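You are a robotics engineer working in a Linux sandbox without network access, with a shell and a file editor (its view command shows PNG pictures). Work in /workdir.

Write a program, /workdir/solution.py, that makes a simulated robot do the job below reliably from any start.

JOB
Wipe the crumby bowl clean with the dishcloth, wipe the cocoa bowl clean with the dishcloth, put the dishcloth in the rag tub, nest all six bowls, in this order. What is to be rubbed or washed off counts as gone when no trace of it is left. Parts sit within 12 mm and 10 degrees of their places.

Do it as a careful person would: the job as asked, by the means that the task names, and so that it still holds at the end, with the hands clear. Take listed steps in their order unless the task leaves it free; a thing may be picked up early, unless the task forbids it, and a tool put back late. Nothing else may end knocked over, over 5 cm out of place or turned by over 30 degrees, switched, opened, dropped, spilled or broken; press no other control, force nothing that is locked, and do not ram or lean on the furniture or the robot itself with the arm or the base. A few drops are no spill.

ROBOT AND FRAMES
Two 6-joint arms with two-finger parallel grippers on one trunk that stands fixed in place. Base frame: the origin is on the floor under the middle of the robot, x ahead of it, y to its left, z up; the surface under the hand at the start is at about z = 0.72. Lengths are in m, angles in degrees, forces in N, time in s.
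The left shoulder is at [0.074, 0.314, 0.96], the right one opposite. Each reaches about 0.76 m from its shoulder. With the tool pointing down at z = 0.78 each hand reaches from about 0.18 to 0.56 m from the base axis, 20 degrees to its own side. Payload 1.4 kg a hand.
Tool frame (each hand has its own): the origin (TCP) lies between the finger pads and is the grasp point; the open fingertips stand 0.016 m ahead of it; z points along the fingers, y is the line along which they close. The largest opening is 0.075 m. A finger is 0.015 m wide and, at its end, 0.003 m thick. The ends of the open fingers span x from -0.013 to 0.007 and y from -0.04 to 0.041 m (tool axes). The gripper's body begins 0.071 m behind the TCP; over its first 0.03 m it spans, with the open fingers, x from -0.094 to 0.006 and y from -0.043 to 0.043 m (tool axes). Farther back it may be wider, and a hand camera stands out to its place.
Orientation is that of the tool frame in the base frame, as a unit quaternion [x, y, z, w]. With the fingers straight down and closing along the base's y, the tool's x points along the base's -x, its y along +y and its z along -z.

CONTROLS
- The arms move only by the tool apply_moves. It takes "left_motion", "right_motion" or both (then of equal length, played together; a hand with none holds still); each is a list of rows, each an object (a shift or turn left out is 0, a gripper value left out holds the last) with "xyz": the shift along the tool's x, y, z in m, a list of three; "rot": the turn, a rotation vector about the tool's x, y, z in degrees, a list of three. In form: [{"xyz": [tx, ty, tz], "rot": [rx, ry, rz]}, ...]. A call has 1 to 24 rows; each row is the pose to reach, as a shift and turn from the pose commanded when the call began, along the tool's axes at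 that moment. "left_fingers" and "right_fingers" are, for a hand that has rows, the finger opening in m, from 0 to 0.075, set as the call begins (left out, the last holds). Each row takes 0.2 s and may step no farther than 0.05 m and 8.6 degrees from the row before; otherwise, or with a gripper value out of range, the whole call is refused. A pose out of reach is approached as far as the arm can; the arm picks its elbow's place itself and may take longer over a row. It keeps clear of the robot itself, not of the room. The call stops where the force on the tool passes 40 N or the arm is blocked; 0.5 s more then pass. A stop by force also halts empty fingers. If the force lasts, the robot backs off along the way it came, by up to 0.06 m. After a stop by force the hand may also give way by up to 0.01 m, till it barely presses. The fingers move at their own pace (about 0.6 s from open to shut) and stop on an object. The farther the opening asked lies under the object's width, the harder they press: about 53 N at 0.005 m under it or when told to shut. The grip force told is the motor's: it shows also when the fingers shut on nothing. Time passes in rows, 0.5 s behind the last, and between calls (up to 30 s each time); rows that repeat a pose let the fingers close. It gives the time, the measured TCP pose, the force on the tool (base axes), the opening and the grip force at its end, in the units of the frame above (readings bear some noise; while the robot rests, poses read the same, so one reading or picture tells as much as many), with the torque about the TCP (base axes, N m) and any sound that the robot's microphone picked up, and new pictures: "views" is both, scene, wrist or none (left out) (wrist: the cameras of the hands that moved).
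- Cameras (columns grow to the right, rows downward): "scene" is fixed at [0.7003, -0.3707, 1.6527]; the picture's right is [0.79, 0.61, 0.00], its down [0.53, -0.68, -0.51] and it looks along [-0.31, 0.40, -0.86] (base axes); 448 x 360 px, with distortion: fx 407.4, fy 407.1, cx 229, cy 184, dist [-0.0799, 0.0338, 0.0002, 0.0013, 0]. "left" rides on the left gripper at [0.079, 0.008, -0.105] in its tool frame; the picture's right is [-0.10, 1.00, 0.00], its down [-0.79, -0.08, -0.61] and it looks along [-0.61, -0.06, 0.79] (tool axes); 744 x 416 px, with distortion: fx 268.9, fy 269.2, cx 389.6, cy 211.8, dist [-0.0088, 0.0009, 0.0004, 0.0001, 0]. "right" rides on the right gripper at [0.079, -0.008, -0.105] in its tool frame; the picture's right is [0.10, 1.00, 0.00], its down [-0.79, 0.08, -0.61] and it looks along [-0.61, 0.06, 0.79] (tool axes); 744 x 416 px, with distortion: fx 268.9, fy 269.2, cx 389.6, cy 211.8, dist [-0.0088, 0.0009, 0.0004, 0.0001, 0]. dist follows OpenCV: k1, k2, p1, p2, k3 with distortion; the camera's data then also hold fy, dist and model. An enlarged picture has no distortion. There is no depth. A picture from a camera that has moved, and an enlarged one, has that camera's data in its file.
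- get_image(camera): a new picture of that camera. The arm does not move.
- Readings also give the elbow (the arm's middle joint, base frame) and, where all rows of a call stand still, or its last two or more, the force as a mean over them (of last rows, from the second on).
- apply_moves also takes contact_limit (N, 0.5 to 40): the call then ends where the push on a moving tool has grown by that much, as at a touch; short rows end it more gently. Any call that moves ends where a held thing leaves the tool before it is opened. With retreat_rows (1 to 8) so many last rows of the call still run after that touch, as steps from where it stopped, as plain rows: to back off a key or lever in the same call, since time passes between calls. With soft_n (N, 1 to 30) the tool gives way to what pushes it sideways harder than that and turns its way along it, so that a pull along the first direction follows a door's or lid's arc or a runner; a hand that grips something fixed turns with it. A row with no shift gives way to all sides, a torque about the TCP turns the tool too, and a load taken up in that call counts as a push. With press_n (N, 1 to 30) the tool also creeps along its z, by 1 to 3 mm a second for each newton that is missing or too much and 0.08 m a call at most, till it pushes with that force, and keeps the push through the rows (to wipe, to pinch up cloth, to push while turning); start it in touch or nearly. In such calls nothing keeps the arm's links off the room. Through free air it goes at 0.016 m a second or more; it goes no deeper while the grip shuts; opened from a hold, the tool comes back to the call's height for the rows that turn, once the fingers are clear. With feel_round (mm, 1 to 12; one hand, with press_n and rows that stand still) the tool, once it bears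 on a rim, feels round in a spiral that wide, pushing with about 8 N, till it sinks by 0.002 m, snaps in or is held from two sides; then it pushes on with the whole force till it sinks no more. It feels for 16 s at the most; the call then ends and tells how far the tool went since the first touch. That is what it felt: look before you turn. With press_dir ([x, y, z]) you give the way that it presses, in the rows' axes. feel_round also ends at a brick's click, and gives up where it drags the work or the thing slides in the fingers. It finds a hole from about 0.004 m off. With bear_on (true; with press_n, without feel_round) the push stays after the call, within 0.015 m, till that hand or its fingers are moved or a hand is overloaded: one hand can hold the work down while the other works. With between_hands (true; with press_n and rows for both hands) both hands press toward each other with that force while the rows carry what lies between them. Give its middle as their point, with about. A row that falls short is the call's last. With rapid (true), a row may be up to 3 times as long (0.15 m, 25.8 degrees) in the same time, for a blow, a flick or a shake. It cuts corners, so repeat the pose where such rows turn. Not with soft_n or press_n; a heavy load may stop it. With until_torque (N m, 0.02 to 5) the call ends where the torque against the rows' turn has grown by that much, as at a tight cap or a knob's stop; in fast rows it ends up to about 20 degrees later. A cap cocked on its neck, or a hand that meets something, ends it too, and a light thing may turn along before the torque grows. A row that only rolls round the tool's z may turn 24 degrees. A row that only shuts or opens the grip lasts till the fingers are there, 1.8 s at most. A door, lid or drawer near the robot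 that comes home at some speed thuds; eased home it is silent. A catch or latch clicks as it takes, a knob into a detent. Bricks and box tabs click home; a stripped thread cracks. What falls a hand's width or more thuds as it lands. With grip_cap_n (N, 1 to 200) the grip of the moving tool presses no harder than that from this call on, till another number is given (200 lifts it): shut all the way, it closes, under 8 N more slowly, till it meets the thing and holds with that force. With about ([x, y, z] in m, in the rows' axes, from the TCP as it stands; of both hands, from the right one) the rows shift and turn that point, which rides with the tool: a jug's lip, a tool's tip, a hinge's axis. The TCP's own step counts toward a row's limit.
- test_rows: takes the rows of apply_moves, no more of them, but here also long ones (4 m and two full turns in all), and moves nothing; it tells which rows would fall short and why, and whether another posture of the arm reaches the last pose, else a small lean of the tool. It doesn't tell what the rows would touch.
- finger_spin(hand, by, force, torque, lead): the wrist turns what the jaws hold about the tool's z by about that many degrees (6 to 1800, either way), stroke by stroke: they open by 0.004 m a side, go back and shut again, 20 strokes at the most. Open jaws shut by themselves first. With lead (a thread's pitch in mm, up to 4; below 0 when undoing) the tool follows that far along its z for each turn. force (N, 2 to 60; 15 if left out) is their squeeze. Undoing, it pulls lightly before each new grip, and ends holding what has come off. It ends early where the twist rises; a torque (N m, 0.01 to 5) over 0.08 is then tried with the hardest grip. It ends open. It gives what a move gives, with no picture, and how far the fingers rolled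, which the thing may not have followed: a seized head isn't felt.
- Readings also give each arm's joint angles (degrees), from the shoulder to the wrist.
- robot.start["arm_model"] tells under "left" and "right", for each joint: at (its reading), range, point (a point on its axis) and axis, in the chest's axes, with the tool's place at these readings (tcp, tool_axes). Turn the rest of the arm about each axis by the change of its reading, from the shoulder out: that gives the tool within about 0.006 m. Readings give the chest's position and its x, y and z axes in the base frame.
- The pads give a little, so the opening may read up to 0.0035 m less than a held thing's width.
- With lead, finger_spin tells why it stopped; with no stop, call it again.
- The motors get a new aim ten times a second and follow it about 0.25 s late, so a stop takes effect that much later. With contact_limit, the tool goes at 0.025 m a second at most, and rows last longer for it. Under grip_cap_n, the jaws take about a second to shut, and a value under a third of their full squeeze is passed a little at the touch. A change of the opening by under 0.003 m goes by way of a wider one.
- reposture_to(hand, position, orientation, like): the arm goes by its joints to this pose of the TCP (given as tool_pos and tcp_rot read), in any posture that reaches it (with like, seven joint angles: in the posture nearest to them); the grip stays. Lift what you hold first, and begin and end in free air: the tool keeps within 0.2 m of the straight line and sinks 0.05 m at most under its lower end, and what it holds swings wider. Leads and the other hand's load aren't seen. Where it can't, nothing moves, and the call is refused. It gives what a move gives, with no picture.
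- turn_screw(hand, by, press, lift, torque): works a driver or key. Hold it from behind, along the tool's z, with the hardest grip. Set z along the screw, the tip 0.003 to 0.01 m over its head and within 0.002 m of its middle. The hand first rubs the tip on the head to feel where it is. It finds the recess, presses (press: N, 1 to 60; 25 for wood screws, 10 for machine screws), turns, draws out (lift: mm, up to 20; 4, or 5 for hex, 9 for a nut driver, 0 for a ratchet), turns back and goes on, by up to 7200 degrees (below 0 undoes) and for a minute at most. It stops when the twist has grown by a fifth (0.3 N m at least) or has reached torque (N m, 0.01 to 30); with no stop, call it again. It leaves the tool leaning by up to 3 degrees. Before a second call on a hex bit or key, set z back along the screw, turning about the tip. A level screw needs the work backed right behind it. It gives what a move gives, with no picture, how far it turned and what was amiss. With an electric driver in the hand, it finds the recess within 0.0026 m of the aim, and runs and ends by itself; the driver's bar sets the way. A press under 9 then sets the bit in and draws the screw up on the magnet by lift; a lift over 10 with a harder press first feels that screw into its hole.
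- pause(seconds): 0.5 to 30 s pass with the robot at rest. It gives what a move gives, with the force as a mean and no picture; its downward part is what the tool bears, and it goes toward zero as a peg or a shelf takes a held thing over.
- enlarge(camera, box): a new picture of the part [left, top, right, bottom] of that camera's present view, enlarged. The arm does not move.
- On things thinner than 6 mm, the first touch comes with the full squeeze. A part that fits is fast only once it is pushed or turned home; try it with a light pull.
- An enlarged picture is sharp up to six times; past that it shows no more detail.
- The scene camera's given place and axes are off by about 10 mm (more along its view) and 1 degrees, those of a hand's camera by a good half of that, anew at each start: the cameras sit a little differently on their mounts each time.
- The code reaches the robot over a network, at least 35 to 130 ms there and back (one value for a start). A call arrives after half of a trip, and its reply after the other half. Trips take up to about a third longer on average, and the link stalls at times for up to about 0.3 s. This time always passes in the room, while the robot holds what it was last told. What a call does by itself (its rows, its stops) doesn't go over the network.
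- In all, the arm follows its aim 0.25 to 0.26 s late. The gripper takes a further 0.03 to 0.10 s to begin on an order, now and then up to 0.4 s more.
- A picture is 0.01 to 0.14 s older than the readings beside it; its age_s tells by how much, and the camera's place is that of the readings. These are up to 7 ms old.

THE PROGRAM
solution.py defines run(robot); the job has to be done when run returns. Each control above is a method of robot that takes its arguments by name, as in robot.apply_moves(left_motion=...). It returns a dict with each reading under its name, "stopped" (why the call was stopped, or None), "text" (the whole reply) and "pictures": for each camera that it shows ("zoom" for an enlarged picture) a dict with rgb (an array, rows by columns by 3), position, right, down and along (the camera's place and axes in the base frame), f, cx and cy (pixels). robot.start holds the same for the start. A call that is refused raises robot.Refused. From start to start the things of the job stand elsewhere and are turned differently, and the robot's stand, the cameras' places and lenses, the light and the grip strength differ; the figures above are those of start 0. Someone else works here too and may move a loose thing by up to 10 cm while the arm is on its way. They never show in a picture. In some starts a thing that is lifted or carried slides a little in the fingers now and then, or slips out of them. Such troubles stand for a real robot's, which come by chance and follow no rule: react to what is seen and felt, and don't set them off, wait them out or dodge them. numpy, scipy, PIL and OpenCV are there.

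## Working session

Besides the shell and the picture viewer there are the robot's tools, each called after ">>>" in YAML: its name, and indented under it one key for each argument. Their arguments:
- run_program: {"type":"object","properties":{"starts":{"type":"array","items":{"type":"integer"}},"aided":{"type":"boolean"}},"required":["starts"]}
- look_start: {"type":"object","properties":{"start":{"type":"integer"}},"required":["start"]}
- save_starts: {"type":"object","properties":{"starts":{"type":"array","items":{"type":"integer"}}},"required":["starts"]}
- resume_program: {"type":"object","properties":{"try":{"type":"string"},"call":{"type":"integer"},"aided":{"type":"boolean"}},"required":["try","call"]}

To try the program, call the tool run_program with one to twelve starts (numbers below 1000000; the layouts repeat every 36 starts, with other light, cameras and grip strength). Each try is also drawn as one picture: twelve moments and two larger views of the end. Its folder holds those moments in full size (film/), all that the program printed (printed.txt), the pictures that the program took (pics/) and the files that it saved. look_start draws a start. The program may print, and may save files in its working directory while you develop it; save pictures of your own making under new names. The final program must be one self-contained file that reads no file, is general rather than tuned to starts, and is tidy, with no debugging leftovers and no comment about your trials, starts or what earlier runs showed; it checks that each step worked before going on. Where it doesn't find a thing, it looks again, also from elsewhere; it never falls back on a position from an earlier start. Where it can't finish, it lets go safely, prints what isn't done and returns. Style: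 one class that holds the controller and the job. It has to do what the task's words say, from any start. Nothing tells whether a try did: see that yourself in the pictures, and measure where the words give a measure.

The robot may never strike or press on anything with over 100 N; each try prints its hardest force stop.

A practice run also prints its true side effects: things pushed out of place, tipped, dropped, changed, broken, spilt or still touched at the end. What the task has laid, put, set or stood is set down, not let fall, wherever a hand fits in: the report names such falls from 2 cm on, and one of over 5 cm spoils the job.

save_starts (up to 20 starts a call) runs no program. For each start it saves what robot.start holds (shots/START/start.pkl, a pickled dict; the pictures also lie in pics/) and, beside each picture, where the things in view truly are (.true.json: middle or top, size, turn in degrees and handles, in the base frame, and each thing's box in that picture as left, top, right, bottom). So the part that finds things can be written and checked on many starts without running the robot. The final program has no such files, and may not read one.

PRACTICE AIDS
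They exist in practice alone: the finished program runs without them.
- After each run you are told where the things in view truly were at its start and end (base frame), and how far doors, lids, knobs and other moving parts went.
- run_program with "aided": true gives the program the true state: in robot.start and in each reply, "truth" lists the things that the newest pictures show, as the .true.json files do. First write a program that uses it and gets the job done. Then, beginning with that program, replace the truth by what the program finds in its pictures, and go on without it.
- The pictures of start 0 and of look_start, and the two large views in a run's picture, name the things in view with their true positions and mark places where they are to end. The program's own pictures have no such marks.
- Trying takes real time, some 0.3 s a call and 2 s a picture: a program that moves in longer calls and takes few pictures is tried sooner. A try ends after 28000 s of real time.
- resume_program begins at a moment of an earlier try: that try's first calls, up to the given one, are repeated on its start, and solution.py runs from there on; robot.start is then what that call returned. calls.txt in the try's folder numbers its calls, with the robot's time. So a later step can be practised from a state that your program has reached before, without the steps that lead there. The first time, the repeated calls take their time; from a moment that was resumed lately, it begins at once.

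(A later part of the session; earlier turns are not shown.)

```bash
cd /workdir && sed -n 1,520p src/3_job.py
```

```text
# ---------------------------------------------------------------- controller and job

class BowlJob:
    """Drives the two arms, keeps a map of the things on the table and does the steps in order."""

    STEPS = ("wipe the crumby bowl", "wipe the cocoa bowl", "put the dishcloth in the rag tub", "nest the bowls")
    LOOKOUTS = (  # x, y to the hand's own side, z, yaw towards that side, lean
        (0.25, 0.27, 0.98, 0, -8), (0.44, 0.25, 0.98, 0, 8), (0.58, 0.24, 1.0, 85, 28), (0.32, 0.28, 0.98, 80, 2),
        (0.26, 0.08, 0.97, 0, 0), (0.42, 0.06, 0.96, 0, 14), (0.56, 0.12, 1.0, 70, 28), (0.30, 0.30, 0.93, 0, -12))

    def __init__(self, robot):
        self.robot = robot
        self.reading = robot.start
        self.lead = {hand: np.zeros(6) for hand in SHOULDER}  # joint commands less joint readings
        self.lag = {hand: JOINT_LAG.copy() for hand in SHOULDER}  # the lead that makes each joint slide
        self.error = {hand: np.zeros(3) for hand in SHOULDER}  # rise and tilt of the table as the hand reads it
        self.mount = {}  # each hand camera's place in its tool frame
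        self.holding = dict.fromkeys(SHOULDER)
        self.handled = None  # the bowl that the fingers last went down on
        self.load = None  # the bowl last gripped and how it sits in the fingers
        self.place = {}
        self.perch = {name: np.zeros(3) for name in VESSELS}  # rise and tilt of a bowl that lies on other things
        self.table = None  # lower and upper corner of the stretch that the things were found on
        self.side_limits = [-0.45, 0.45]
        self.nest = {CRUMBY: np.zeros(3)}  # nested bowls, each with its rim's offset from the outermost
        self.failed_grips = []
        self.wiper = None
        self.done = dict.fromkeys(self.STEPS, False)

    def run(self):
        try:
            self.survey(VESSELS + (CLOTH,))
            self.wiper = min(SHOULDER, key=lambda hand: sum(apart(SHOULDER[hand], self.known(name))
                                                            for name in (CLOTH, TUB, CRUMBY, COCOA)))
            for name in (CRUMBY, COCOA):
                self.bring_within_reach(name)
            actions = lambda: self.wipe(CRUMBY), lambda: self.wipe(COCOA), self.stow_cloth, self.nest_bowls
            for step, action in zip(self.STEPS, actions):
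                self.done[step] = action()
        except Exception as trouble:  # whatever ends the job, the hands are cleared and the rest is told
            print(f"Stopped: {trouble}.")
        self.clear_hands()
        left = [step for step, done in self.done.items() if not done]
        print("Not done, or not seen to be done: " + "; ".join(left) + "." if left else "All steps are done.")

    def clear_hands(self):
        """Sets down whatever is still held and parks both arms."""
        for hand in sorted(SHOULDER, key=lambda hand: self.holding[hand] is None):
            try:
                if self.holding[hand]:
                    self.put_aside(hand)
                self.park(hand)
            except (RuntimeError, self.robot.Refused) as trouble:
                print(f"The {hand} hand is not parked: {trouble}.")

    # ------------------------------------------------------------ moving

    def pose(self, hand):
        return (np.array(self.reading[f"{hand}_tool_pos"]),
                Rotation.from_quat(self.reading[f"{hand}_tcp_rot"]).as_matrix())

    def opening(self, hand):
        return self.reading[f"{hand}_gripper_width"]

    def send(self, hand, origin, poses, **options):
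        """One call with these poses as rows from origin; true if it ran to its end."""
        rows = [{"xyz": (origin[1].T @ (position - origin[0])).tolist(),
                 "rot": np.degrees(turn_vector(origin[1].T @ rotation)).tolist()} for position, rotation in poses]
        self.reading = self.robot.apply_moves(**{f"{hand}_motion": rows}, **options)
        name = self.holding[hand]
        if name:
            self.place[name] = level(self.pose(hand)[0] if name == CLOTH else self.held_centre(hand))
            self.holding[hand] = name if self.opening(hand) > 0.0006 else None
        return not self.reading["stopped"] and not any("out of reach" in key for key in self.reading)

    def move(self, hand, path, fingers=None, touching=False):
        """Follows a path, leading each joint by its friction; true if it got to the end.

        If the path may end in a touch, what the command then lies beyond the hand is kept in mind.
        A bowl is moved in short calls, and no farther once it slides in the fingers.
        """
        angles, lag = posture(hand, self.pose(hand)).angles, self.lag[hand]
        command = pose_of(hand, angles + self.lead[hand])
        rows, senses = [command], []
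        for pose in path:
            previous, angles = angles, posture(hand, pose).angles
            sense = np.clip((angles - previous) / 0.002, -1, 1)
            aim = np.clip(angles + lag * sense, JOINT_LOW + 0.02, JOINT_HIGH - 0.02)
            added = line(rows[-1], pose_of(hand, aim), *ROW_LIMITS)
            rows += added
            senses += [sense] * len(added)
        rows = rows[1:]
        options = {} if fingers is None else {f"{hand}_fingers": fingers}
        loaded, width = self.holding[hand] in BOWLS, self.opening(hand)
        size = int(np.ceil(len(rows) / np.ceil(len(rows) / (8 if loaded else 20))))
        for first in range(0, len(rows), size):
            part, sense = rows[first:first + size], senses[first:first + size][-1]
            before = posture(hand, self.pose(hand)).angles
            if not self.send(hand, command, part, **options):
                self.lead[hand] = np.zeros(6)
                return False
            angles, command = posture(hand, self.pose(hand)).angles, part[-1]
            lead = posture(hand, command).angles - angles
            if not touching:
                sliding = (np.abs(sense) == 1) & (np.abs(angles - before) > 0.006)
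                reversing = sliding & (self.lead[hand] * sense < -0.9 * lag) & (not loaded)
                lag += 0.15 * reversing * np.clip(lead * sense - lag, -JOINT_LAG, JOINT_LAG)
                lead = np.where(sliding, lag * sense, np.clip(lead, -lag, lag))
            self.lead[hand] = lead
            if loaded and self.opening(hand) < width - 0.0006:
                return False
        return True

    def go(self, hand, pose, step=0.04, **options):
        return self.move(hand, line(self.pose(hand), pose, step), **options)

    def settle(self, hand, pose, within=0.003):
        """Makes up for what friction left of a move."""
        for _ in range(2):
            if np.linalg.norm(self.pose(hand)[0] - pose[0]) > within:
                self.go(hand, pose, 0.02)

    def grip(self, hand, opening):
        pose = self.pose(hand)
        self.send(hand, pose, [pose] * 2, **{f"{hand}_fingers": opening})

    def press(self, hand, force, path, **options):
        """Follows a level path while pushing straight down."""
        origin = self.pose(hand)
        rows = [pose for a, b in zip([origin] + path, path) for pose in line(a, b, *ROW_LIMITS)][:24]
        arrived = self.send(hand, origin, rows, press_n=force, press_dir=(-origin[1][2]).tolist(), **options)
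        pose = self.pose(hand)
        self.lead[hand] = posture(hand, shifted(pose, -0.011 * UP)).angles - posture(hand, pose).angles
        return arrived

    def clearance(self, hand, pose, opening, ignore=(), inside=()):
        """Least gap between the hand and what is known round it; inside names the vessels the fingers enter."""
        points, radii = hand_balls(hand, pose, opening)
        x, y, z = points.T
        gaps = [z - TABLE + 0.01, y - self.side_limits[0], self.side_limits[1] - y,
                np.maximum(x - PLATFORM_FRONT, np.maximum(z - PLATFORM_TOP, PLATFORM_BOTTOM - z))]
        for name, place in self.place.items():
            if name in ignore or name == CLOTH or name in self.holding.values():
                continue
            top = TABLE + HEIGHT[name] + self.perch[name][0] + RADIUS[name] * np.hypot(*self.perch[name][1:])
            out, above = np.hypot(x - place[0], y - place[1]) - RADIUS[name], z - top
            if name in inside:
                flare = FLARE.get(name, 0.15)
                within = above * np.sin(flare) - out * np.cos(flare)
                gaps.append(np.where(above > 0, np.hypot(out, above), np.where(radii, np.abs(within), within)) - BEAD)
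            else:
                gaps.append(np.maximum(out, above))
        others, sizes = hand_balls(OTHER[hand], self.parked(OTHER[hand]), 0.03)
        gaps.append((np.linalg.norm(points[:, None] - others[-12:], axis=2) - sizes[-12:]).min(1) - 0.03)
        return float((np.min(gaps, axis=0) - radii).min())

    def strain(self, hand, poses, opening, care=2, **around):
        """How awkward the worst of these poses is: about 1 is tight, 10 and more cannot be done."""
        free = min(freedom(hand, pose) for pose in poses)
        if free < 1.5:
            return 11.5 - free
        gap = min(self.clearance(hand, pose, opening, **around) for pose in poses)
        if gap < 0.002:
            return 10.0 + (0.002 - gap) * 200
        tight = 2 * max(0.0, 1 - free / 18) ** 2 + 4 * max(0.0, 1 - free / 8) ** 2
        return tight + care * max(0.0, 1 - gap / 0.03) ** 2

    def travel(self, hand, goal, fingers=None):
        """Takes the hand, empty or with the cloth, to a pose by a way that is clear."""
        if not np.allclose(self.pose(OTHER[hand])[0], self.parked(OTHER[hand])[0], atol=0.03):
            self.park(OTHER[hand])
        for _ in range(3):
            if self.move(hand, self.route(hand, goal, fingers), fingers):
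                return
            if "held thing" not in str(self.reading["stopped"]):
                self.go(hand, backed(self.pose(hand), 0.02))
        raise RuntimeError(f"the {hand} hand cannot get where it has to go")

    def route(self, hand, goal, fingers):
        start = self.pose(hand)
        opening = max(self.opening(hand), fingers or 0.0)
        lowest = 0.87 if self.holding[hand] == CLOTH else 0.845
        middle = SHOULDER[hand] + [0.29, -0.2 * SHOULDER[hand][1], -0.02], pointing_down(0, 0.1)
        routes = []
        for rank, (height, via) in enumerate([(lowest, []), (0.89, []), (0.93, []), (lowest, [middle]),
                                              (0.92, [middle])]):
            ends = [shifted(pose, UP * max(0.0, height - pose[0][2])) for pose in (start, goal)]
            stations = [start] + [ends[0]] * int(height - start[0][2] > 0.008) + via
            stations += [ends[1]] * int(height - goal[0][2] > 0.008) + [goal]
            path = [pose for a, b in zip(stations, stations[1:]) for pose in sweep(hand, a, b)]
            cost = self.strain(hand, path[1:-1] or path, opening) + 0.15 * rank
            routes.append((cost, rank, path))
            if cost < 2.2:
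                break
        return min(routes)[2]

    @staticmethod
    def parked(hand):
        return SHOULDER[hand] + [0.15, 0.2 * SHOULDER[hand][1], 0.02], pointing_down()

    def park(self, hand):
        goal = self.parked(hand)
        for _ in range(3):
            if np.allclose(self.pose(hand)[0], goal[0], atol=0.02) or self.move(hand, self.route(hand, goal, None)):
                return
        raise RuntimeError(f"the {hand} hand cannot get out of the way")

    # ------------------------------------------------------------ looking

    def snapshot(self, hand):
        return self.robot.get_image(camera=hand)["pictures"][hand], self.pose(hand), self.opening(hand)

    def calibrate(self, hand, shots):
        """Finds the camera's true place on the hand from where the open fingertips show."""
        picture, pose, opening = shots[-1]
        view = make_view(picture)
        tips = np.array([[0.005, side * (opening / 2 + 0.0015), FINGERTIP] for side in (-1, 1)])
        greys = np.array([shot[0]["rgb"].mean(axis=2) for shot in shots], np.float32)
        stated, mounts = pose[1].T @ (view.eye - pose[0]), []
        for grey in (greys.mean(axis=0), greys.max(axis=0), *greys):
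            pixels = [find_tip(grey, near) for near in project(view, pose[0] + tips @ pose[1].T)]
            if all(pixel is not None for pixel in pixels):
                planes = [np.eye(3) - np.outer(ray, ray) for ray in rays(view, pixels) @ pose[1]]
                mount = np.linalg.solve(sum(planes), sum(plane @ tip for plane, tip in zip(planes, tips)))
                if np.linalg.norm(planes[0] @ (tips[0] - mount)) < 0.0015 and np.abs(mount - stated).max() < 0.025:
                    mounts.append(mount)
        self.mount[hand] = np.median(mounts, axis=0) if mounts else stated

    def view_of(self, hand, shot):
        picture, pose, opening = shot
        view = make_view(picture)
        view.eye, view.pivot, view.error = pose[0] + pose[1] @ self.mount[hand], pose[0], self.error[hand]
        hide_gripper(view, pose, opening)
        if self.holding[hand] == CLOTH:
            view.clear[cv2.dilate(cloth_mask(view), np.ones((7, 7))) > 0] = 0
        return view

    def look(self, hand):
        return self.view_of(hand, self.snapshot(hand))

    def survey(self, wanted):
        """Looks over the table from one lookout after another till the wanted things are well seen."""
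        sightings = []
        for first in range(0, len(self.LOOKOUTS), 2):
            for hand in sorted(SHOULDER, key=lambda hand: abs(self.pose(hand)[0][1])):
                if self.holding[hand] in BOWLS or self.holding[OTHER[hand]] in BOWLS:
                    continue
                shots, side = [], np.sign(SHOULDER[hand][1])
                for x, y, z, yaw, lean in self.LOOKOUTS[first:first + 2]:
                    self.travel(hand, (np.array([x, side * y, z]), pointing_down(*np.radians([side * yaw, lean]))))
                    shots.append(self.snapshot(hand))
                if hand not in self.mount:
                    self.calibrate(hand, [(self.robot.start["pictures"][hand],)] + shots)
                for shot in shots:
                    sightings += self.things_in(self.view_of(hand, shot))
            found = self.tally(sightings)
            if all(name in found and found[name][0] > 0.5 for name in wanted):
                break
        for name, (_, place) in found.items():
            self.note(name, place)
        if self.table is None and self.place:
            feet = [place + way * 0.5 * RADIUS[name] for name, place in self.place.items() for way in ring(4)]
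            self.table = np.min(feet, axis=0), np.max(feet, axis=0)
        return all(name in found for name in wanted)

    def things_in(self, view):
        """Sightings as (worth, name, place); what is seen from straight above is worth most."""
        things = []
        for name, fit in find_vessels(view, [name for name in VESSELS if not self.nested(name)]).items():
            self.learn_error(view, name, fit)
            things.append((fit.score * min(1.0, 0.3 + fit.seen), name, fit.centre))
        cloth = None if CLOTH in self.holding.values() else find_cloth(view)
        if cloth:
            things.append((min(1.0, cloth.area / 0.006) * (0.3 + 0.6 * cloth.whole), CLOTH, cloth.centre))
        return [(worth - 0.2 * apart(place, view.eye) / (view.eye[2] - TABLE), name, place)
                for worth, name, place in things]

    @staticmethod
    def tally(sightings):
        """Each thing's best place with the worth of all sightings there; two vessels never share a place."""
        ranked = [(sum(worth for worth, other, there in sightings if other == name and apart(place, there) < 0.06),
                   own, name, place) for own, name, place in sightings]
        found = {}
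        for total, _, name, place in sorted(ranked, key=lambda entry: -entry[0] - entry[1]):
            if name not in found and all(apart(place, there) > 0.6 * (RADIUS[name] + RADIUS[other])
                                         for other, (_, there) in found.items() if CLOTH not in (name, other)):
                found[name] = total, place
        return found

    @staticmethod
    def learn_error(view, name, fit):
        """A rim is level and of known height, so a good fit tells how far the hand's readings are off."""
        if fit.score > 0.6 and fit.seen > 0.5:
            view.error += 0.4 * (np.r_[fit.centre[2] - rim_height(name), fit.tilt] - view.error)

    def note(self, name, place):
        self.place[name] = level(place)
        self.side_limits = [min(self.side_limits[0], place[1] - RADIUS[name] - 0.06),
                            max(self.side_limits[1], min(place[1] + RADIUS[name] + 0.04, self.side_limits[1] + 0.3))]

    def known(self, name):
        if name not in self.place:
            self.search(name)
        return self.place[name]

    def rim_centre(self, name):
        return self.known(name) + UP * (rim_height(name) + self.perch[name][0])

    def search(self, name):
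        if not self.survey([name]):
            raise RuntimeError(f"the {name} is not to be found")

    def perched(self, name):
        return self.perch[name].any()

    def nested(self, name):
        return name != CRUMBY and name in self.nest

    def sight(self, view, name, spans=(0.03, 0.13), seen=0.35):
        """The named vessel at or near its known place, or None; farther off it must fit better.

        The arm stretches to get over the tub, and then reads its height less well.
        A bowl that lies among the rims of others is looked for only close by.
        """
        best, least, doubt = None, 0.47, (0.013 if name == TUB else 0.007, 0.045)
        near, perched = self.rim_centre(name), self.perched(name)
        for span in (0.008, 0.025) if perched else spans:
            for fit in find_rims(view, lone_rim(name, self.perch[name][1:]), near, span, doubt):
                moved = apart(fit.centre, near)
                worth = fit.score + 0.1 * (moved < 0.012) - 0.1 * (moved > 0.05)
                on_another = any(apart(fit.centre, self.place[other]) < 0.75 * max(RADIUS[other], RADIUS[name])
                                 for other in VESSELS if other != name and other in self.place
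                                 and not self.nested(other))
                if (worth > least and fit.seen > seen and (perched or not on_another)
                        and (moved < 0.04 or mismatch(view, name, fit) < 0.3)):
                    best, least = fit, worth
            if least > 0.65:
                break
        if best:
            self.note(name, best.centre)
        if best and not perched:
            self.learn_error(view, name, best)
        return best

    def view_pair(self, hand, point, radius):
        """Two views of a circle from a new side, a sideways step apart."""
        middle, opening, views = self.outlook(hand, point, radius, 0.32, afresh=True)[1], self.opening(hand), []
        step = min(0.055 * ring(12), key=lambda step: self.strain(hand, [shifted(middle, step), shifted(middle, -step)],
                                                                  opening) - 40 * abs(step @ middle[1][:, 1]))
        for side in (1, -1):
            self.travel(hand, shifted(middle, side * step))
            views.append(self.look(hand))
        return views

    def search_askew(self, hand, name):
        """Looks whether the bowl last reached for has come to lie on other things or on its side; true if so.

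        A doubtful find is believed if a look from another side bears it out. No bowl lies level over a hollow.
        """
        if name != self.handled:
            return False
        near, views, earlier, alike = self.place[name] + UP * rim_height(name), [], [], [0.025, 0.025, 0.02, 0.25, 0.25]
        for least in (0.62, 0.52):
            views += self.view_pair(hand, near, RADIUS[name] + 0.02)
            fits = [fit for fit in find_askew(views[-2:], name, near)
                    if np.hypot(*fit.state[3:]) > 0.3 or all(apart(fit.state, place) > 0.6 * RADIUS[name]
                                                             for other, place in self.place.items() if other != name)]
            for fit in fits:
                fit.score += max([0.0] + [other.score - 0.25 for other in earlier
                                          if (np.abs(fit.state - other.state) < alike).all()])
            earlier += fits
            best = max(earlier, key=lambda fit: fit.score)
            if best.score > least:
                perch = best.state[2:] - [rim_height(name), 0.0, 0.0]
                self.note(name, best.state)
                if self.elbow_room(name, best.state) < 0.01 and (perch[0] > 0.02 or np.hypot(*perch[1:]) > 0.17):
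                    self.perch[name] = perch
                if self.perched(name) or np.hypot(*perch[1:]) < 0.7 * TOPPLED:
                    return self.perched(name)
        return self.set_upright(name, views)

    def sight_neighbours(self, view, name):
        for other in VESSELS:
            if (other != name and other in self.place and not self.nested(other)
                    and apart(self.place[other], self.place[name]) < 0.32):
                self.sight(view, other, spans=(0.03,), seen=0.6)

    def sight_nest(self, view, least=0.45):
        """All rims of the nest as one thing, at or near its known place, or None.

        A weak fit gives way to a clearly better one at another height, as a stretched arm reads it, or farther off.
        """
        best, near = None, self.rim_centre(CRUMBY)
        for span, doubt in ((0.03, 0.007), (0.03, 0.02), (0.13, 0.007)):
            fit = find_rims(view, rims_of(self.nest), near, span, (doubt, 0.045))[0]
            worth = fit.score - 8 * (doubt - 0.007)
            if worth > least + 0.05 * bool(best) and fit.seen > 0.25:
                best, least = fit, worth
            if least > 0.6:
                break
        if best:
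            for name in self.nest:
                self.note(name, best.centre)
            self.learn_error(view, CRUMBY, best)
        return best

    def outlook(self, hand, point, radius, distance=0.28, aside=0.0, afresh=False):
        """The handiest pose, with its cost, from which the hand's camera sees a circle from above.

        The circle shows over the fingers or, with aside, next to them. Afresh, the hand turns to a new side.
        """
        now, options = self.pose(hand), []
        outward = unit(level(point - SHOULDER[hand]))
        for yaw in np.radians(np.arange(-120, 121, 20)):
            for lean in np.radians((-24, -12, 0, 12, 24, 36)):
                rotation = pointing_down(np.arctan2(outward[1], outward[0]) + yaw, lean, outward)
                sight_line = rotation @ unit(np.array([-(radius + 0.03) / distance, aside, 1.0]))
                pose = point - distance * sight_line - rotation @ self.mount[hand], rotation
                turning = np.linalg.norm(turn_vector(now[1].T @ rotation))
                cost = (self.strain(hand, [pose], self.opening(hand)) + 6 * (1 + sight_line[2]) + 0.4 * turning
                        + 4 * afresh * max(0.0, 1 - turning) + 100 * max(0, 0.85 - pose[0][2]))
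                options.append((cost, len(options), pose))
        return min(options)[::2]

    def look_at(self, hand, name, margin=0.0, fingers=None, **manner):
        """A view from above of a thing's known place, past the cloth if the hand holds it."""
        point = self.place[name] + UP * rim_height(name)
        outlooks = [self.outlook(hand, point, RADIUS[name] + margin, aside=aside, **manner)
                    for aside in ((-0.7, 0.7) if self.holding[hand] else (0.0,))]
        self.travel(hand, min(outlooks, key=lambda outlook: outlook[0])[1], fingers)
        return self.look(hand)

    def relocate(self, hand, name):
        """Looks again, from above and then from everywhere, for a vessel that is not where or as it was."""
        view = self.look_at(hand, name, 0.03, distance=0.32)
        self.perch[name] = np.zeros(3)
        if not self.sight(view, name) and not self.search_askew(hand, name):
            self.search(name)

    def nearest_hand(self, name):
        return min(SHOULDER, key=lambda hand: apart(self.place[name], SHOULDER[hand]))

    # ------------------------------------------------------------ the cloth

    def hover_over(self, hand, name, plan):
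        """Goes to the pose that plan gives for the vessel's place till that place is sure; false without a pose."""
        confirmed = False
        for _ in range(5):
            expected, pose = self.known(name), plan()
            if pose is None:
                return False
            self.travel(hand, pose)
            seen = self.sight(self.look(hand), name) or confirmed
            if not seen:
                self.relocate(hand, name)
            confirmed = apart(self.place[name], expected) < 0.03
            if seen and confirmed:
                return True
        raise RuntimeError(f"the {name} cannot be seen from above")

    def pinch_spot(self, cloth):
        """The spot deepest in the cloth where it lies on the table or on a floor, and the vessel it is in."""
        options = []
        for step in np.ndindex(21, 21):
            spot = cloth.centre + 0.007 * level(np.array(step) - 10)
            depth = cv2.pointPolygonTest(cloth.edge, tuple((1000 * spot[:2]).tolist()), True) / 1000
            cost, within = apart(spot, cloth.centre) - 3 * min(depth, 0.025), None
            for name in set(VESSELS) & set(self.place):
                gap = apart(spot, self.place[name]) - RADIUS[name]
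                within = name if gap < 0 else within
                cost += 2 * max(0.0, min(0.035 - gap, gap + RADIUS[name] * (1 - FLOOR_SHARE) + 0.02))
            options.append((cost, len(options), spot, within))
        return min(options)[2:]

    def pinch_rotation(self, hand, place, yaw, within):
        """The cost and rotation of the best way to stand on the cloth, closing along one of its sides."""
        outward, options = unit(level(place - SHOULDER[hand])), []
        for quarter in range(4):
            for skew in np.radians((0, -15, 15, -30, 30)):
                for lean in np.radians((0, 8, 16, 24, 34)):
                    rotation = pointing_down(yaw + skew + quarter * np.pi / 2, lean, outward)
                    poses = [(place + UP * (TABLE + lift), rotation) for lift in (0.02, 0.09, 0.14)]
                    cost = (self.strain(hand, poses, 0.06 if within is None else 0.04, inside=[within])
                            + 2 * abs(skew) + lean * (3 + 6 * abs(rotation[:, 1] @ outward))
                            + 0.2 * abs(posture(hand, poses[0]).angles[5]))
                    options.append((cost, len(options), rotation))
        return min(options)[::2]

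    def sight_cloth(self, view):
        self.sight_neighbours(view, CLOTH)
        cloth = find_cloth(view)
        if cloth:
            cloth.moved = apart(cloth.centre, self.place[CLOTH])
            self.note(CLOTH, cloth.centre)
        return cloth

    def pick_cloth(self, hand):
        """Pinches the cloth up by its middle, if it can be through all its layers."""
        pinches = 0
        for _ in range(10):
            self.known(CLOTH)
            cloth = self.sight_cloth(self.look_at(hand, CLOTH, fingers=0.06))
            if cloth is None:
                self.search(CLOTH)
            if cloth is None or (cloth.moved > 0.04 and cloth.whole < 0.97):
                continue
            spot, within = self.pinch_spot(cloth)
            cost, rotation = self.pinch_rotation(hand, spot, cloth.yaw, within)
            if cost > 15:
                raise RuntimeError("the dishcloth is out of reach")
            self.travel(hand, (spot + UP * (TABLE + 0.12), rotation), 0.06 if within is None else 0.04)
            cloth = self.sight_cloth(self.look(hand))
            if cloth is None or cloth.moved > 0.03:
                continue
            if cloth.whole > 0.9:
                spot = (spot + self.pinch_spot(cloth)[0]) / 2
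            rotation = turn([*self.error[hand][1:], 0.0]).T @ rotation
            self.go(hand, (spot + UP * (TABLE + self.error[hand][0] + 0.032), rotation), 0.02)
            self.press(hand, 7 + min(pinches, 3) * 2, [self.pose(hand)] * 12)
            self.press(hand, 5 + min(pinches, 3) * 2, [self.pose(hand)] * 2, **{f"{hand}_fingers": 0.0})
```

```bash
cd /workdir && sed -n 520,880p src/3_job.py
```

```text
            self.press(hand, 5 + min(pinches, 3) * 2, [self.pose(hand)] * 2, **{f"{hand}_fingers": 0.0})
            pinches += 1
            if self.opening(hand) > (0.003 if pinches < 3 else 0.001):
                self.holding[hand] = CLOTH
            else:
                self.grip(hand, 0.03)
            self.go(hand, (spot + UP * (TABLE + 0.15), rotation))
            if self.holding[hand]:
                return
        raise RuntimeError("the dishcloth cannot be picked up")

    def wipe_pose(self, hand, name, stance, offset, lift):
        """Fingertips at offset from the bowl's middle; a leaning hand swings more than it shifts, and rises aslant."""
        yaw, lean = stance
        outward = unit(level(self.place[name] - SHOULDER[hand]))
        rotation = pointing_down(yaw, lean + min(9.0 * lean, 3.0) * (offset @ outward), outward)
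        tips = self.place[name] + offset + UP * (TABLE + 0.005 + lift) - outward * 0.7 * lean * max(0.0, lift - 0.03)
        return tips - FINGERTIP * rotation[:, 2], rotation

    def wipe_stance(self, hand, name):
        """Yaw and lean with which the hand gets all over the floor of a bowl that stands on the table, or None.

        Some reach is kept in reserve, since a nearly straight arm reads its joints' friction as a large force.
        """
        if self.perched(name):
            return None
        outward = unit(level(self.place[name] - SHOULDER[hand]))
        offsets = [turn(UP * angle) @ outward * self.stroke_radius(name) for angle in np.arange(4) * np.pi / 2]
        now, options = self.pose(hand)[1], []
        for yaw in np.arctan2(outward[1], outward[0]) + np.radians(np.arange(-105, 106, 15)):
            for lean in np.radians((0, 7, 14, 20)):
                poses = [self.wipe_pose(hand, name, (yaw, lean), offset, 0.0) for offset in offsets]
                poses.append(self.wipe_pose(hand, name, (yaw, lean), np.zeros(3), 0.11))
                cost = self.strain(hand, poses, 0.005, inside=[name])
                if cost < 10:
                    cost += (4 * lean + 0.3 * np.linalg.norm(turn_vector(now.T @ poses[-1][1]))
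                             + 100 * max(0.0, 0.036 - posture(hand, poses[0]).spare))
                    options.append((cost, (yaw, lean)))
        return min(options)[1] if options else None

    @staticmethod
    def stroke_radius(name):
        return RADIUS[name] * FLOOR_SHARE - 0.021

    def wipe(self, name):
        """Rubs the bowl's floor in circles till a close look shows no trace; false if a part stayed out of sight."""
        hand, stances, traces, rounds, rubbed = self.wiper, [], [], 0, True

        def hover():
            stances.append(self.wipe_stance(hand, name))
            return stances[-1] and self.wipe_pose(hand, name, stances[-1], np.zeros(3), 0.11)

        for _ in range(12):
            if not self.holding[hand]:
                self.pick_cloth(hand)
            if not self.hover_over(hand, name, hover):
                self.put_aside(hand)
                self.bring_within_reach(name)
                continue
            rubbed = self.holding[hand] and self.rub(hand, name, stances[-1], traces, wary=rubbed)
            if rubbed:
                traces, all_seen = self.traces_in(name, rounds % 4)
                rounds += 1
                if not len(traces) and (all_seen or rounds > 2):
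                    return all_seen
        raise RuntimeError(f"the {name} cannot be wiped clean")

    def rub(self, hand, name, stance, traces, wary):
        """One round of wiping from the hover, drawn towards the traces; false if it was not done.

        It is left undone if a last look shows the bowl elsewhere or, when wary, does not show it.
        """
        middle, expected = np.zeros(3), self.place[name]
        self.go(hand, self.wipe_pose(hand, name, stance, middle, 0.065))
        seen = self.sight(self.look(hand), name, seen=0.25)
        done = (seen or not wary) and apart(self.place[name], expected) < 0.02 and self.holding[hand]
        if done:
            self.go(hand, self.wipe_pose(hand, name, stance, middle, 0.008 + self.error[hand][0]), 0.02)
            done = self.press(hand, 5, [self.pose(hand)] * 4)
        bias = np.clip(0.25 * np.mean(traces, axis=0), -0.008, 0.008) if len(traces) else middle
        for sense in (1, -1):
            if done and self.holding[hand]:
                lift = self.pose(hand)[0][2] - self.wipe_pose(hand, name, stance, middle, 0.0)[0][2]
                offsets = [min(1.0, row / 4, (24 - row) / 5)
                           * (bias + self.stroke_radius(name) * heading(sense * row * 0.7)) for row in range(1, 25)]
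                done = self.press(hand, 5, [self.wipe_pose(hand, name, stance, offset, lift) for offset in offsets])
        hover = self.wipe_pose(hand, name, stance, middle, 0.11)
        self.go(hand, hover)
        self.settle(hand, hover, 0.012)
        return bool(done and self.holding[hand])

    def traces_in(self, name, rounds):
        """Where close looks find specks on the bowl's floor, and whether they saw all of it.

        The more rounds there were, the farther off it looks and the rather with the free hand.
        """
        looks = [(self.wiper, -0.8), (self.wiper, 0.8), (OTHER[self.wiper], 0.0)]
        reach, unseen = RADIUS[name] * (FLOOR_SHARE + 0.15), True
        while looks:
            plans = [self.outlook(hand, self.place[name] + UP * TABLE, 0.7 * RADIUS[name], 0.28 + 0.01 * rounds, aside)
                     for hand, aside in looks]
            index = int(np.argmin([cost + (1 - rounds) * (aside == 0) for (cost, _), (_, aside) in zip(plans, looks)]))
            (cost, pose), hand = plans[index], looks.pop(index)[0]
            if cost >= 10:
                continue
            self.travel(hand, pose)
            view = self.look(hand)
            fit = self.sight(view, name)
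            if fit is None:
                continue
            pixels = project(view, tilted(fit.centre - UP * HEIGHT[name] + reach * ring(16), fit.tilt, view.pivot))
            size = view.rgb.shape[1::-1]
            box = np.r_[pixels.min(0).clip(0, size), pixels.max(0).clip(0, size)].astype(int)
            if min(box[2:] - box[:2]) < 30:
                continue
            picture = self.robot.enlarge(camera=hand, box=box.tolist())["pictures"]["zoom"]
            traces, hidden = find_traces(self.view_of(hand, (picture, self.pose(hand), self.opening(hand))), name, fit)
            unseen = unseen & hidden
            if len(traces) or unseen.mean() < 0.02:
                return traces, True
        return [], False

    def tub_poses(self, hand):
        """Poses over and in the tub, the latter as deep as the hand fits; both None if it is out of reach."""
        place, now = self.place[TUB], self.pose(hand)[1]
        outward, options = unit(level(place - SHOULDER[hand])), []
        yaws = np.arctan2(outward[1], outward[0]) + np.radians(np.arange(-105, 106, 15))
        for yaw, lean in product(yaws, np.radians((0, 10, 18, 26, 32, 38, 44, 50, 56, 62))):
            rotation = pointing_down(yaw, lean, outward)
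            for lift in (0.02, 0.032, 0.044, 0.056, 0.068):
                low = place + UP * (TABLE + lift) - FINGERTIP * rotation[:, 2] - outward * 0.006 * lean, rotation
                high = shifted(low, UP * (max(0.135, 0.17 * lean) - lift) - outward * 0.009 * lean)
                cost = self.strain(hand, [low, high], 0.028, care=4, inside=[TUB])
                if cost < 10:
                    sight_line = unit(place + UP * rim_height(TUB) - high[0] - rotation @ self.mount[hand])
                    cost += (2 * lean + 1000 * lift ** 2 + 0.3 * np.linalg.norm(turn_vector(now.T @ rotation))
                             + 6 * max(0.0, sight_line[2] + 0.7))
                    options.append((cost, len(options), high, low))
        return min(options)[2:] if options else (None, None)

    def hoist_pose(self, hand, rotation):
        """A pose high over the tub, from which even the unfolded cloth hangs clear of the rim."""
        outward, options = unit(level(self.place[TUB] - SHOULDER[hand])), []
        for lift in (0.3, 0.26, 0.22, 0.18, 0.14):
            for extra in np.radians((0, 10, 20, 30, 40)):
                leaning = turn(np.cross(outward, UP) * extra) @ rotation
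                pose = self.place[TUB] + UP * (TABLE + lift) - FINGERTIP * leaning[:, 2], leaning
                options.append((self.strain(hand, [pose], 0.005) + 2 * extra - 25 * lift, len(options), pose))
        return min(options)[2]

    def stow_cloth(self):
        """Lowers the cloth onto the tub's floor; true once all of it is seen to be inside."""
        hand = self.wiper
        for _ in range(7):
            if not self.holding[hand]:
                if apart(self.place[CLOTH], self.place[TUB]) < RADIUS[TUB] and self.cloth_in_tub(hand):
                    return True
                self.pick_cloth(hand)
            self.hover_over(hand, TUB, lambda: self.tub_poses(hand)[0])
            expected, (high, low) = self.place[TUB], self.tub_poses(hand)
            if high is None:
                self.search(TUB)
            if high is None or not self.holding[hand]:
                continue
            top = self.hoist_pose(hand, high[1])
            self.move(hand, line(self.pose(hand), top) + [top] * 2 + line(top, high, 0.025))
            fit = self.sight(self.look(hand), TUB)
            if self.holding[hand] and apart(self.place[TUB], expected) < 0.02:
                rise = np.clip(fit.centre[2] - rim_height(TUB) if fit else self.error[hand][0], -0.01, 0.02)
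                self.go(hand, shifted(low, self.place[TUB] - expected + UP * rise), 0.02, touching=True)
                self.let_go(hand, 0.028)
                self.go(hand, high, 0.03)
                if self.cloth_in_tub(hand):
                    return True
        raise RuntimeError("the dishcloth cannot be put in the rag tub")

    def let_go(self, hand, opening):
        self.grip(hand, opening)
        self.holding[hand] = None

    def cloth_in_tub(self, hand):
        """True if the cloth shows inside the tub's rim and nowhere round it."""
        for afresh in (False, True):
            view = self.look_at(hand, TUB, 0.02, 0.075, distance=0.25, afresh=afresh)
            fit = self.sight(view, TUB)
            if fit:
                mouth = np.zeros_like(view.clear)
                cv2.fillConvexPoly(mouth, project(view, fit.rim).astype(np.int32), 1)
                around = cv2.dilate(mouth, np.ones((61, 61))) - cv2.dilate(mouth, np.ones((7, 7)))
                red = cloth_mask(view)
                if (red * mouth).sum() > 0.04 * mouth.sum() and (red * around).sum() < 0.01 * mouth.sum():
                    return True
        return False

    # ------------------------------------------------------------ the bowls

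    def on_table(self, name, spot):
        low, high = self.table
        margin = 0.4 * RADIUS[name] * np.array([1.0, 1.0, 0.0])
        return spot[0] > PLATFORM_FRONT + 0.06 and (low + margin <= spot).all() and (spot <= high - margin).all()

    def free_spots(self, name, gap=0.018, movable=()):
        """Spots among the things where this one could stand, each with the movable things in its way."""
        low, high = self.table
        spots = []
        for x in np.arange(low[0], high[0], 0.01):
            for y in np.arange(low[1], high[1], 0.01):
                spot = np.array([x, y, 0.0])
                blockers = [other for other, place in self.place.items()
                            if other != name and apart(spot, place) < RADIUS[name] + RADIUS[other] + gap]
                if all(other in movable for other in blockers) and self.on_table(name, spot):
                    spots.append((spot, blockers))
        return spots

    def elbow_room(self, name, spot):
        return min(apart(spot, place) - RADIUS[name] - RADIUS[other]
                   for other, place in self.place.items() if other != name)

    def bring_within_reach(self, name):
        """If the wiping hand cannot get at the bowl, moves it closer, and first what stands in the way."""
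        for _ in range(8):
            if apart(self.known(name), SHOULDER[self.wiper]) > 0.56:
                self.look_round(name)
            if apart(self.place[name], SHOULDER[self.wiper]) < 0.605 and self.wipe_stance(self.wiper, name):
                return
            move = self.next_move(name, 0.018) or self.next_move(name, 0.008)
            if move is None:
                break
            self.transfer(*move)
        raise RuntimeError(f"the {name} cannot be brought within reach of the cloth")

    def next_move(self, name, gap):
        """The bowl to move, and where to, for the named one to get near the wiping hand; None if there is no room."""
        here, movable = self.place[name], [other for other in BOWLS[2:] if other in self.place]
        spots = [(spot, blockers) for spot, blockers in self.free_spots(name, gap, movable)
                 if 0.28 < apart(spot, SHOULDER[self.wiper]) < 0.585 and spot[0] > 0.27 and apart(spot, here) > 0.02]
        rooms = {other: [aside for aside, _ in self.free_spots(other, gap)
                         if min(apart(aside, shoulder) for shoulder in SHOULDER.values()) < 0.6] for other in movable}
        for spot, blockers in sorted(spots, key=lambda option: apart(option[0], here) + 0.15 * len(option[1])):
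            if not blockers:
                return name, spot
            left = [[aside for aside in rooms[other] if apart(aside, spot) > RADIUS[name] + RADIUS[other] + 2 * gap]
                    for other in blockers]
            if all(left):
                other = blockers[0]
                return other, min(left[0], key=lambda aside: apart(aside, self.place[other])
                                  - 6 * min(0.035, self.elbow_room(other, aside)))
        return None

    def look_round(self, name):
        """Takes the places of a bowl and its neighbours from one picture."""
        for _ in range(3):
            view = self.look_at(self.nearest_hand(name), name, 0.03, distance=0.33)
            if self.sight(view, name):
                return self.sight_neighbours(view, name)
            self.relocate(self.nearest_hand(name), name)

    def plan_grip(self, name, goal):
        """The hand, azimuth, side and lean for a grip on the rim that also suits the goal, or None."""
        centre, azimuths, options = self.rim_centre(name), np.radians(np.arange(0, 360, 15)), []
        at_goal = self.nest if apart(goal, self.place[CRUMBY]) < 0.03 else ()
        for hand in SHOULDER:
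            if max(apart(SHOULDER[hand], centre), apart(SHOULDER[hand], goal)) > 0.82:
                continue
            for side in (1, -1):
                ends = []
                for azimuth in azimuths:
                    pose = rim_grip(name, goal + UP * rim_height(name), azimuth, side, FLARE[name])
                    ends.append((self.strain(hand, [pose, shifted(pose, 0.095 * UP)], 0.014, ignore=(name, *at_goal)),
                                 posture(hand, pose).angles[5]))
                for lean, azimuth in product(FLARE[name] + np.radians((0, 7, 14, 20, 27, 34)), azimuths):
                    pose = rim_grip(name, centre, azimuth, side, lean, self.perch[name][1:])
                    roll = posture(hand, pose).angles[5]
                    costs = (self.strain(hand, [pose, shifted(pose, 0.085 * UP), self.grip_hover(pose)],
                                         self.grip_opening(name), care=5, ignore=(name,)),
                             min(end + 0.25 * abs(roll - end_roll) for end, end_roll in ends))
                    dislike = sum(1.5 + 1.5 * (failed[3] == lean) for failed in self.failed_grips
                                  if failed[:2] == (name, hand) and np.cos(failed[2] - azimuth) > 0.8)
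                    if max(costs) < 11.5:
                        options.append((sum(costs) + 6 * (max(costs) >= 10) + 9 * lean + dislike
                                        + 0.5 * apart(SHOULDER[hand], centre), hand, azimuth, side, lean))
        return min(options)[1:] if options else None

    @staticmethod
    def grip_opening(name):
        return 0.032 if name == TINY else 0.038

    @staticmethod
    def grip_hover(pose):
        return shifted(backed(pose, 0.055), 0.05 * UP)

    def pick_bowl(self, name, hand, azimuth, side, lean):
        """Takes the bowl by its rim and lifts it clear; false if it has to be tried again."""
        centre, attempt = self.rim_centre(name), (name, hand, azimuth, lean)
        grip = rim_grip(name, centre, azimuth, side, lean, self.perch[name][1:])
        self.travel(hand, self.grip_hover(grip), self.grip_opening(name))
        for stage, leeway in ((0.04, 0.04), (0.0, 0.014)):
            fit = self.sight(self.look(hand), name)
            if fit is None or apart(fit.centre, centre) > leeway:
                self.go(hand, self.grip_hover(grip))
                if fit is None:
                    self.failed_grips.append(attempt)
                    self.relocate(hand, name)
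                return False
            centre = fit.centre
            position, rotation = rim_grip(name, centre, azimuth, side, lean, self.perch[name][1:])
            grip = position, turn([*fit.tilt, 0.0]).T @ rotation
            if not stage and abs((self.pose(hand)[0] - position) @ rotation[:, 1]) > 0.006:
                self.settle(hand, backed(grip, BITE[name] + 0.012), 0.006)
            self.go(hand, backed(grip, stage), 0.025 if stage else 0.012)
        self.handled = name
        if self.pose(hand)[0][2] > grip[0][2] + 0.009:
            self.failed_grips.append(attempt)
            self.go(hand, self.grip_hover(grip), 0.025)
            self.look_round(name)
            return False
        self.settle(hand, grip)
        self.grip(hand, 0.0)
        grasp = np.array([PAD_MIDDLE, 0.0, FINGERTIP + 2 * BEAD - BITE[name], -side * FLARE[name], 0.0])
        self.holding[hand] = name
        self.load = SimpleNamespace(name=name, grasp=grasp, width=self.opening(hand), droop=0.0)
        away = sum(unit(level(centre - place)) * np.clip(RADIUS[name] + RADIUS[other] + 0.01 - apart(centre, place),
                                                         0.0, 0.015)
                   for other, place in self.place.items() if other not in (name, CLOTH) and not self.nested(other))
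        clear = shifted(self.pose(hand), away * (not self.perched(name)) + 0.004 * UP)
        self.perch[name] = np.zeros(3)
        self.move(hand, line(self.pose(hand), clear, 0.01) + line(clear, shifted(clear, 0.021 * UP), 0.01))
        if self.holding[hand]:
            self.sight_held(hand, self.look(hand))
        if self.secure(hand):
            return True
        self.failed_grips.append(attempt)
        self.put_aside(hand)
        return False

    @property
    def in_hand(self):
        """Rim centre and upward axis of the held bowl in the tool frame."""
        centre, axes = held_bowl(self.load.name, self.load.grasp)
        return centre, axes[:, 2]

    def held_centre(self, hand):
        position, rotation = self.pose(hand)
        return position + rotation @ self.in_hand[0]

    def sight_held(self, hand, view):
        """Measures how the bowl sits in the fingers, and hides it in the view.

        A narrower opening tells that it has slid, and is then looked for farther off.
        """
        load, (position, rotation) = self.load, self.pose(hand)
        slid = self.opening(hand) < load.width - 0.0005
        fit = find_held(view, (position, rotation), load.name, np.r_[PAD_MIDDLE, 0.0, load.grasp[2:]], 1 + 2 * slid)
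        if fit.score > 0.45 and abs(abs(fit.state[3]) - FLARE[load.name]) < 0.3 and fit.state[2] < 0.009:
            load.grasp, load.width = fit.state, self.opening(hand)
        centre, axes = held_bowl(load.name, load.grasp)
        body = [ring(24) * RADIUS[load.name] * share - UP * HEIGHT[load.name] * depth
                for share, depth in ((1.0, 0.0), (0.82, 0.55), (FLOOR_SHARE + 0.04, 1.0))]
        hide(view, position + (centre + np.vstack(body) @ axes.T) @ rotation.T, margin=3)

    def secure(self, hand):
```

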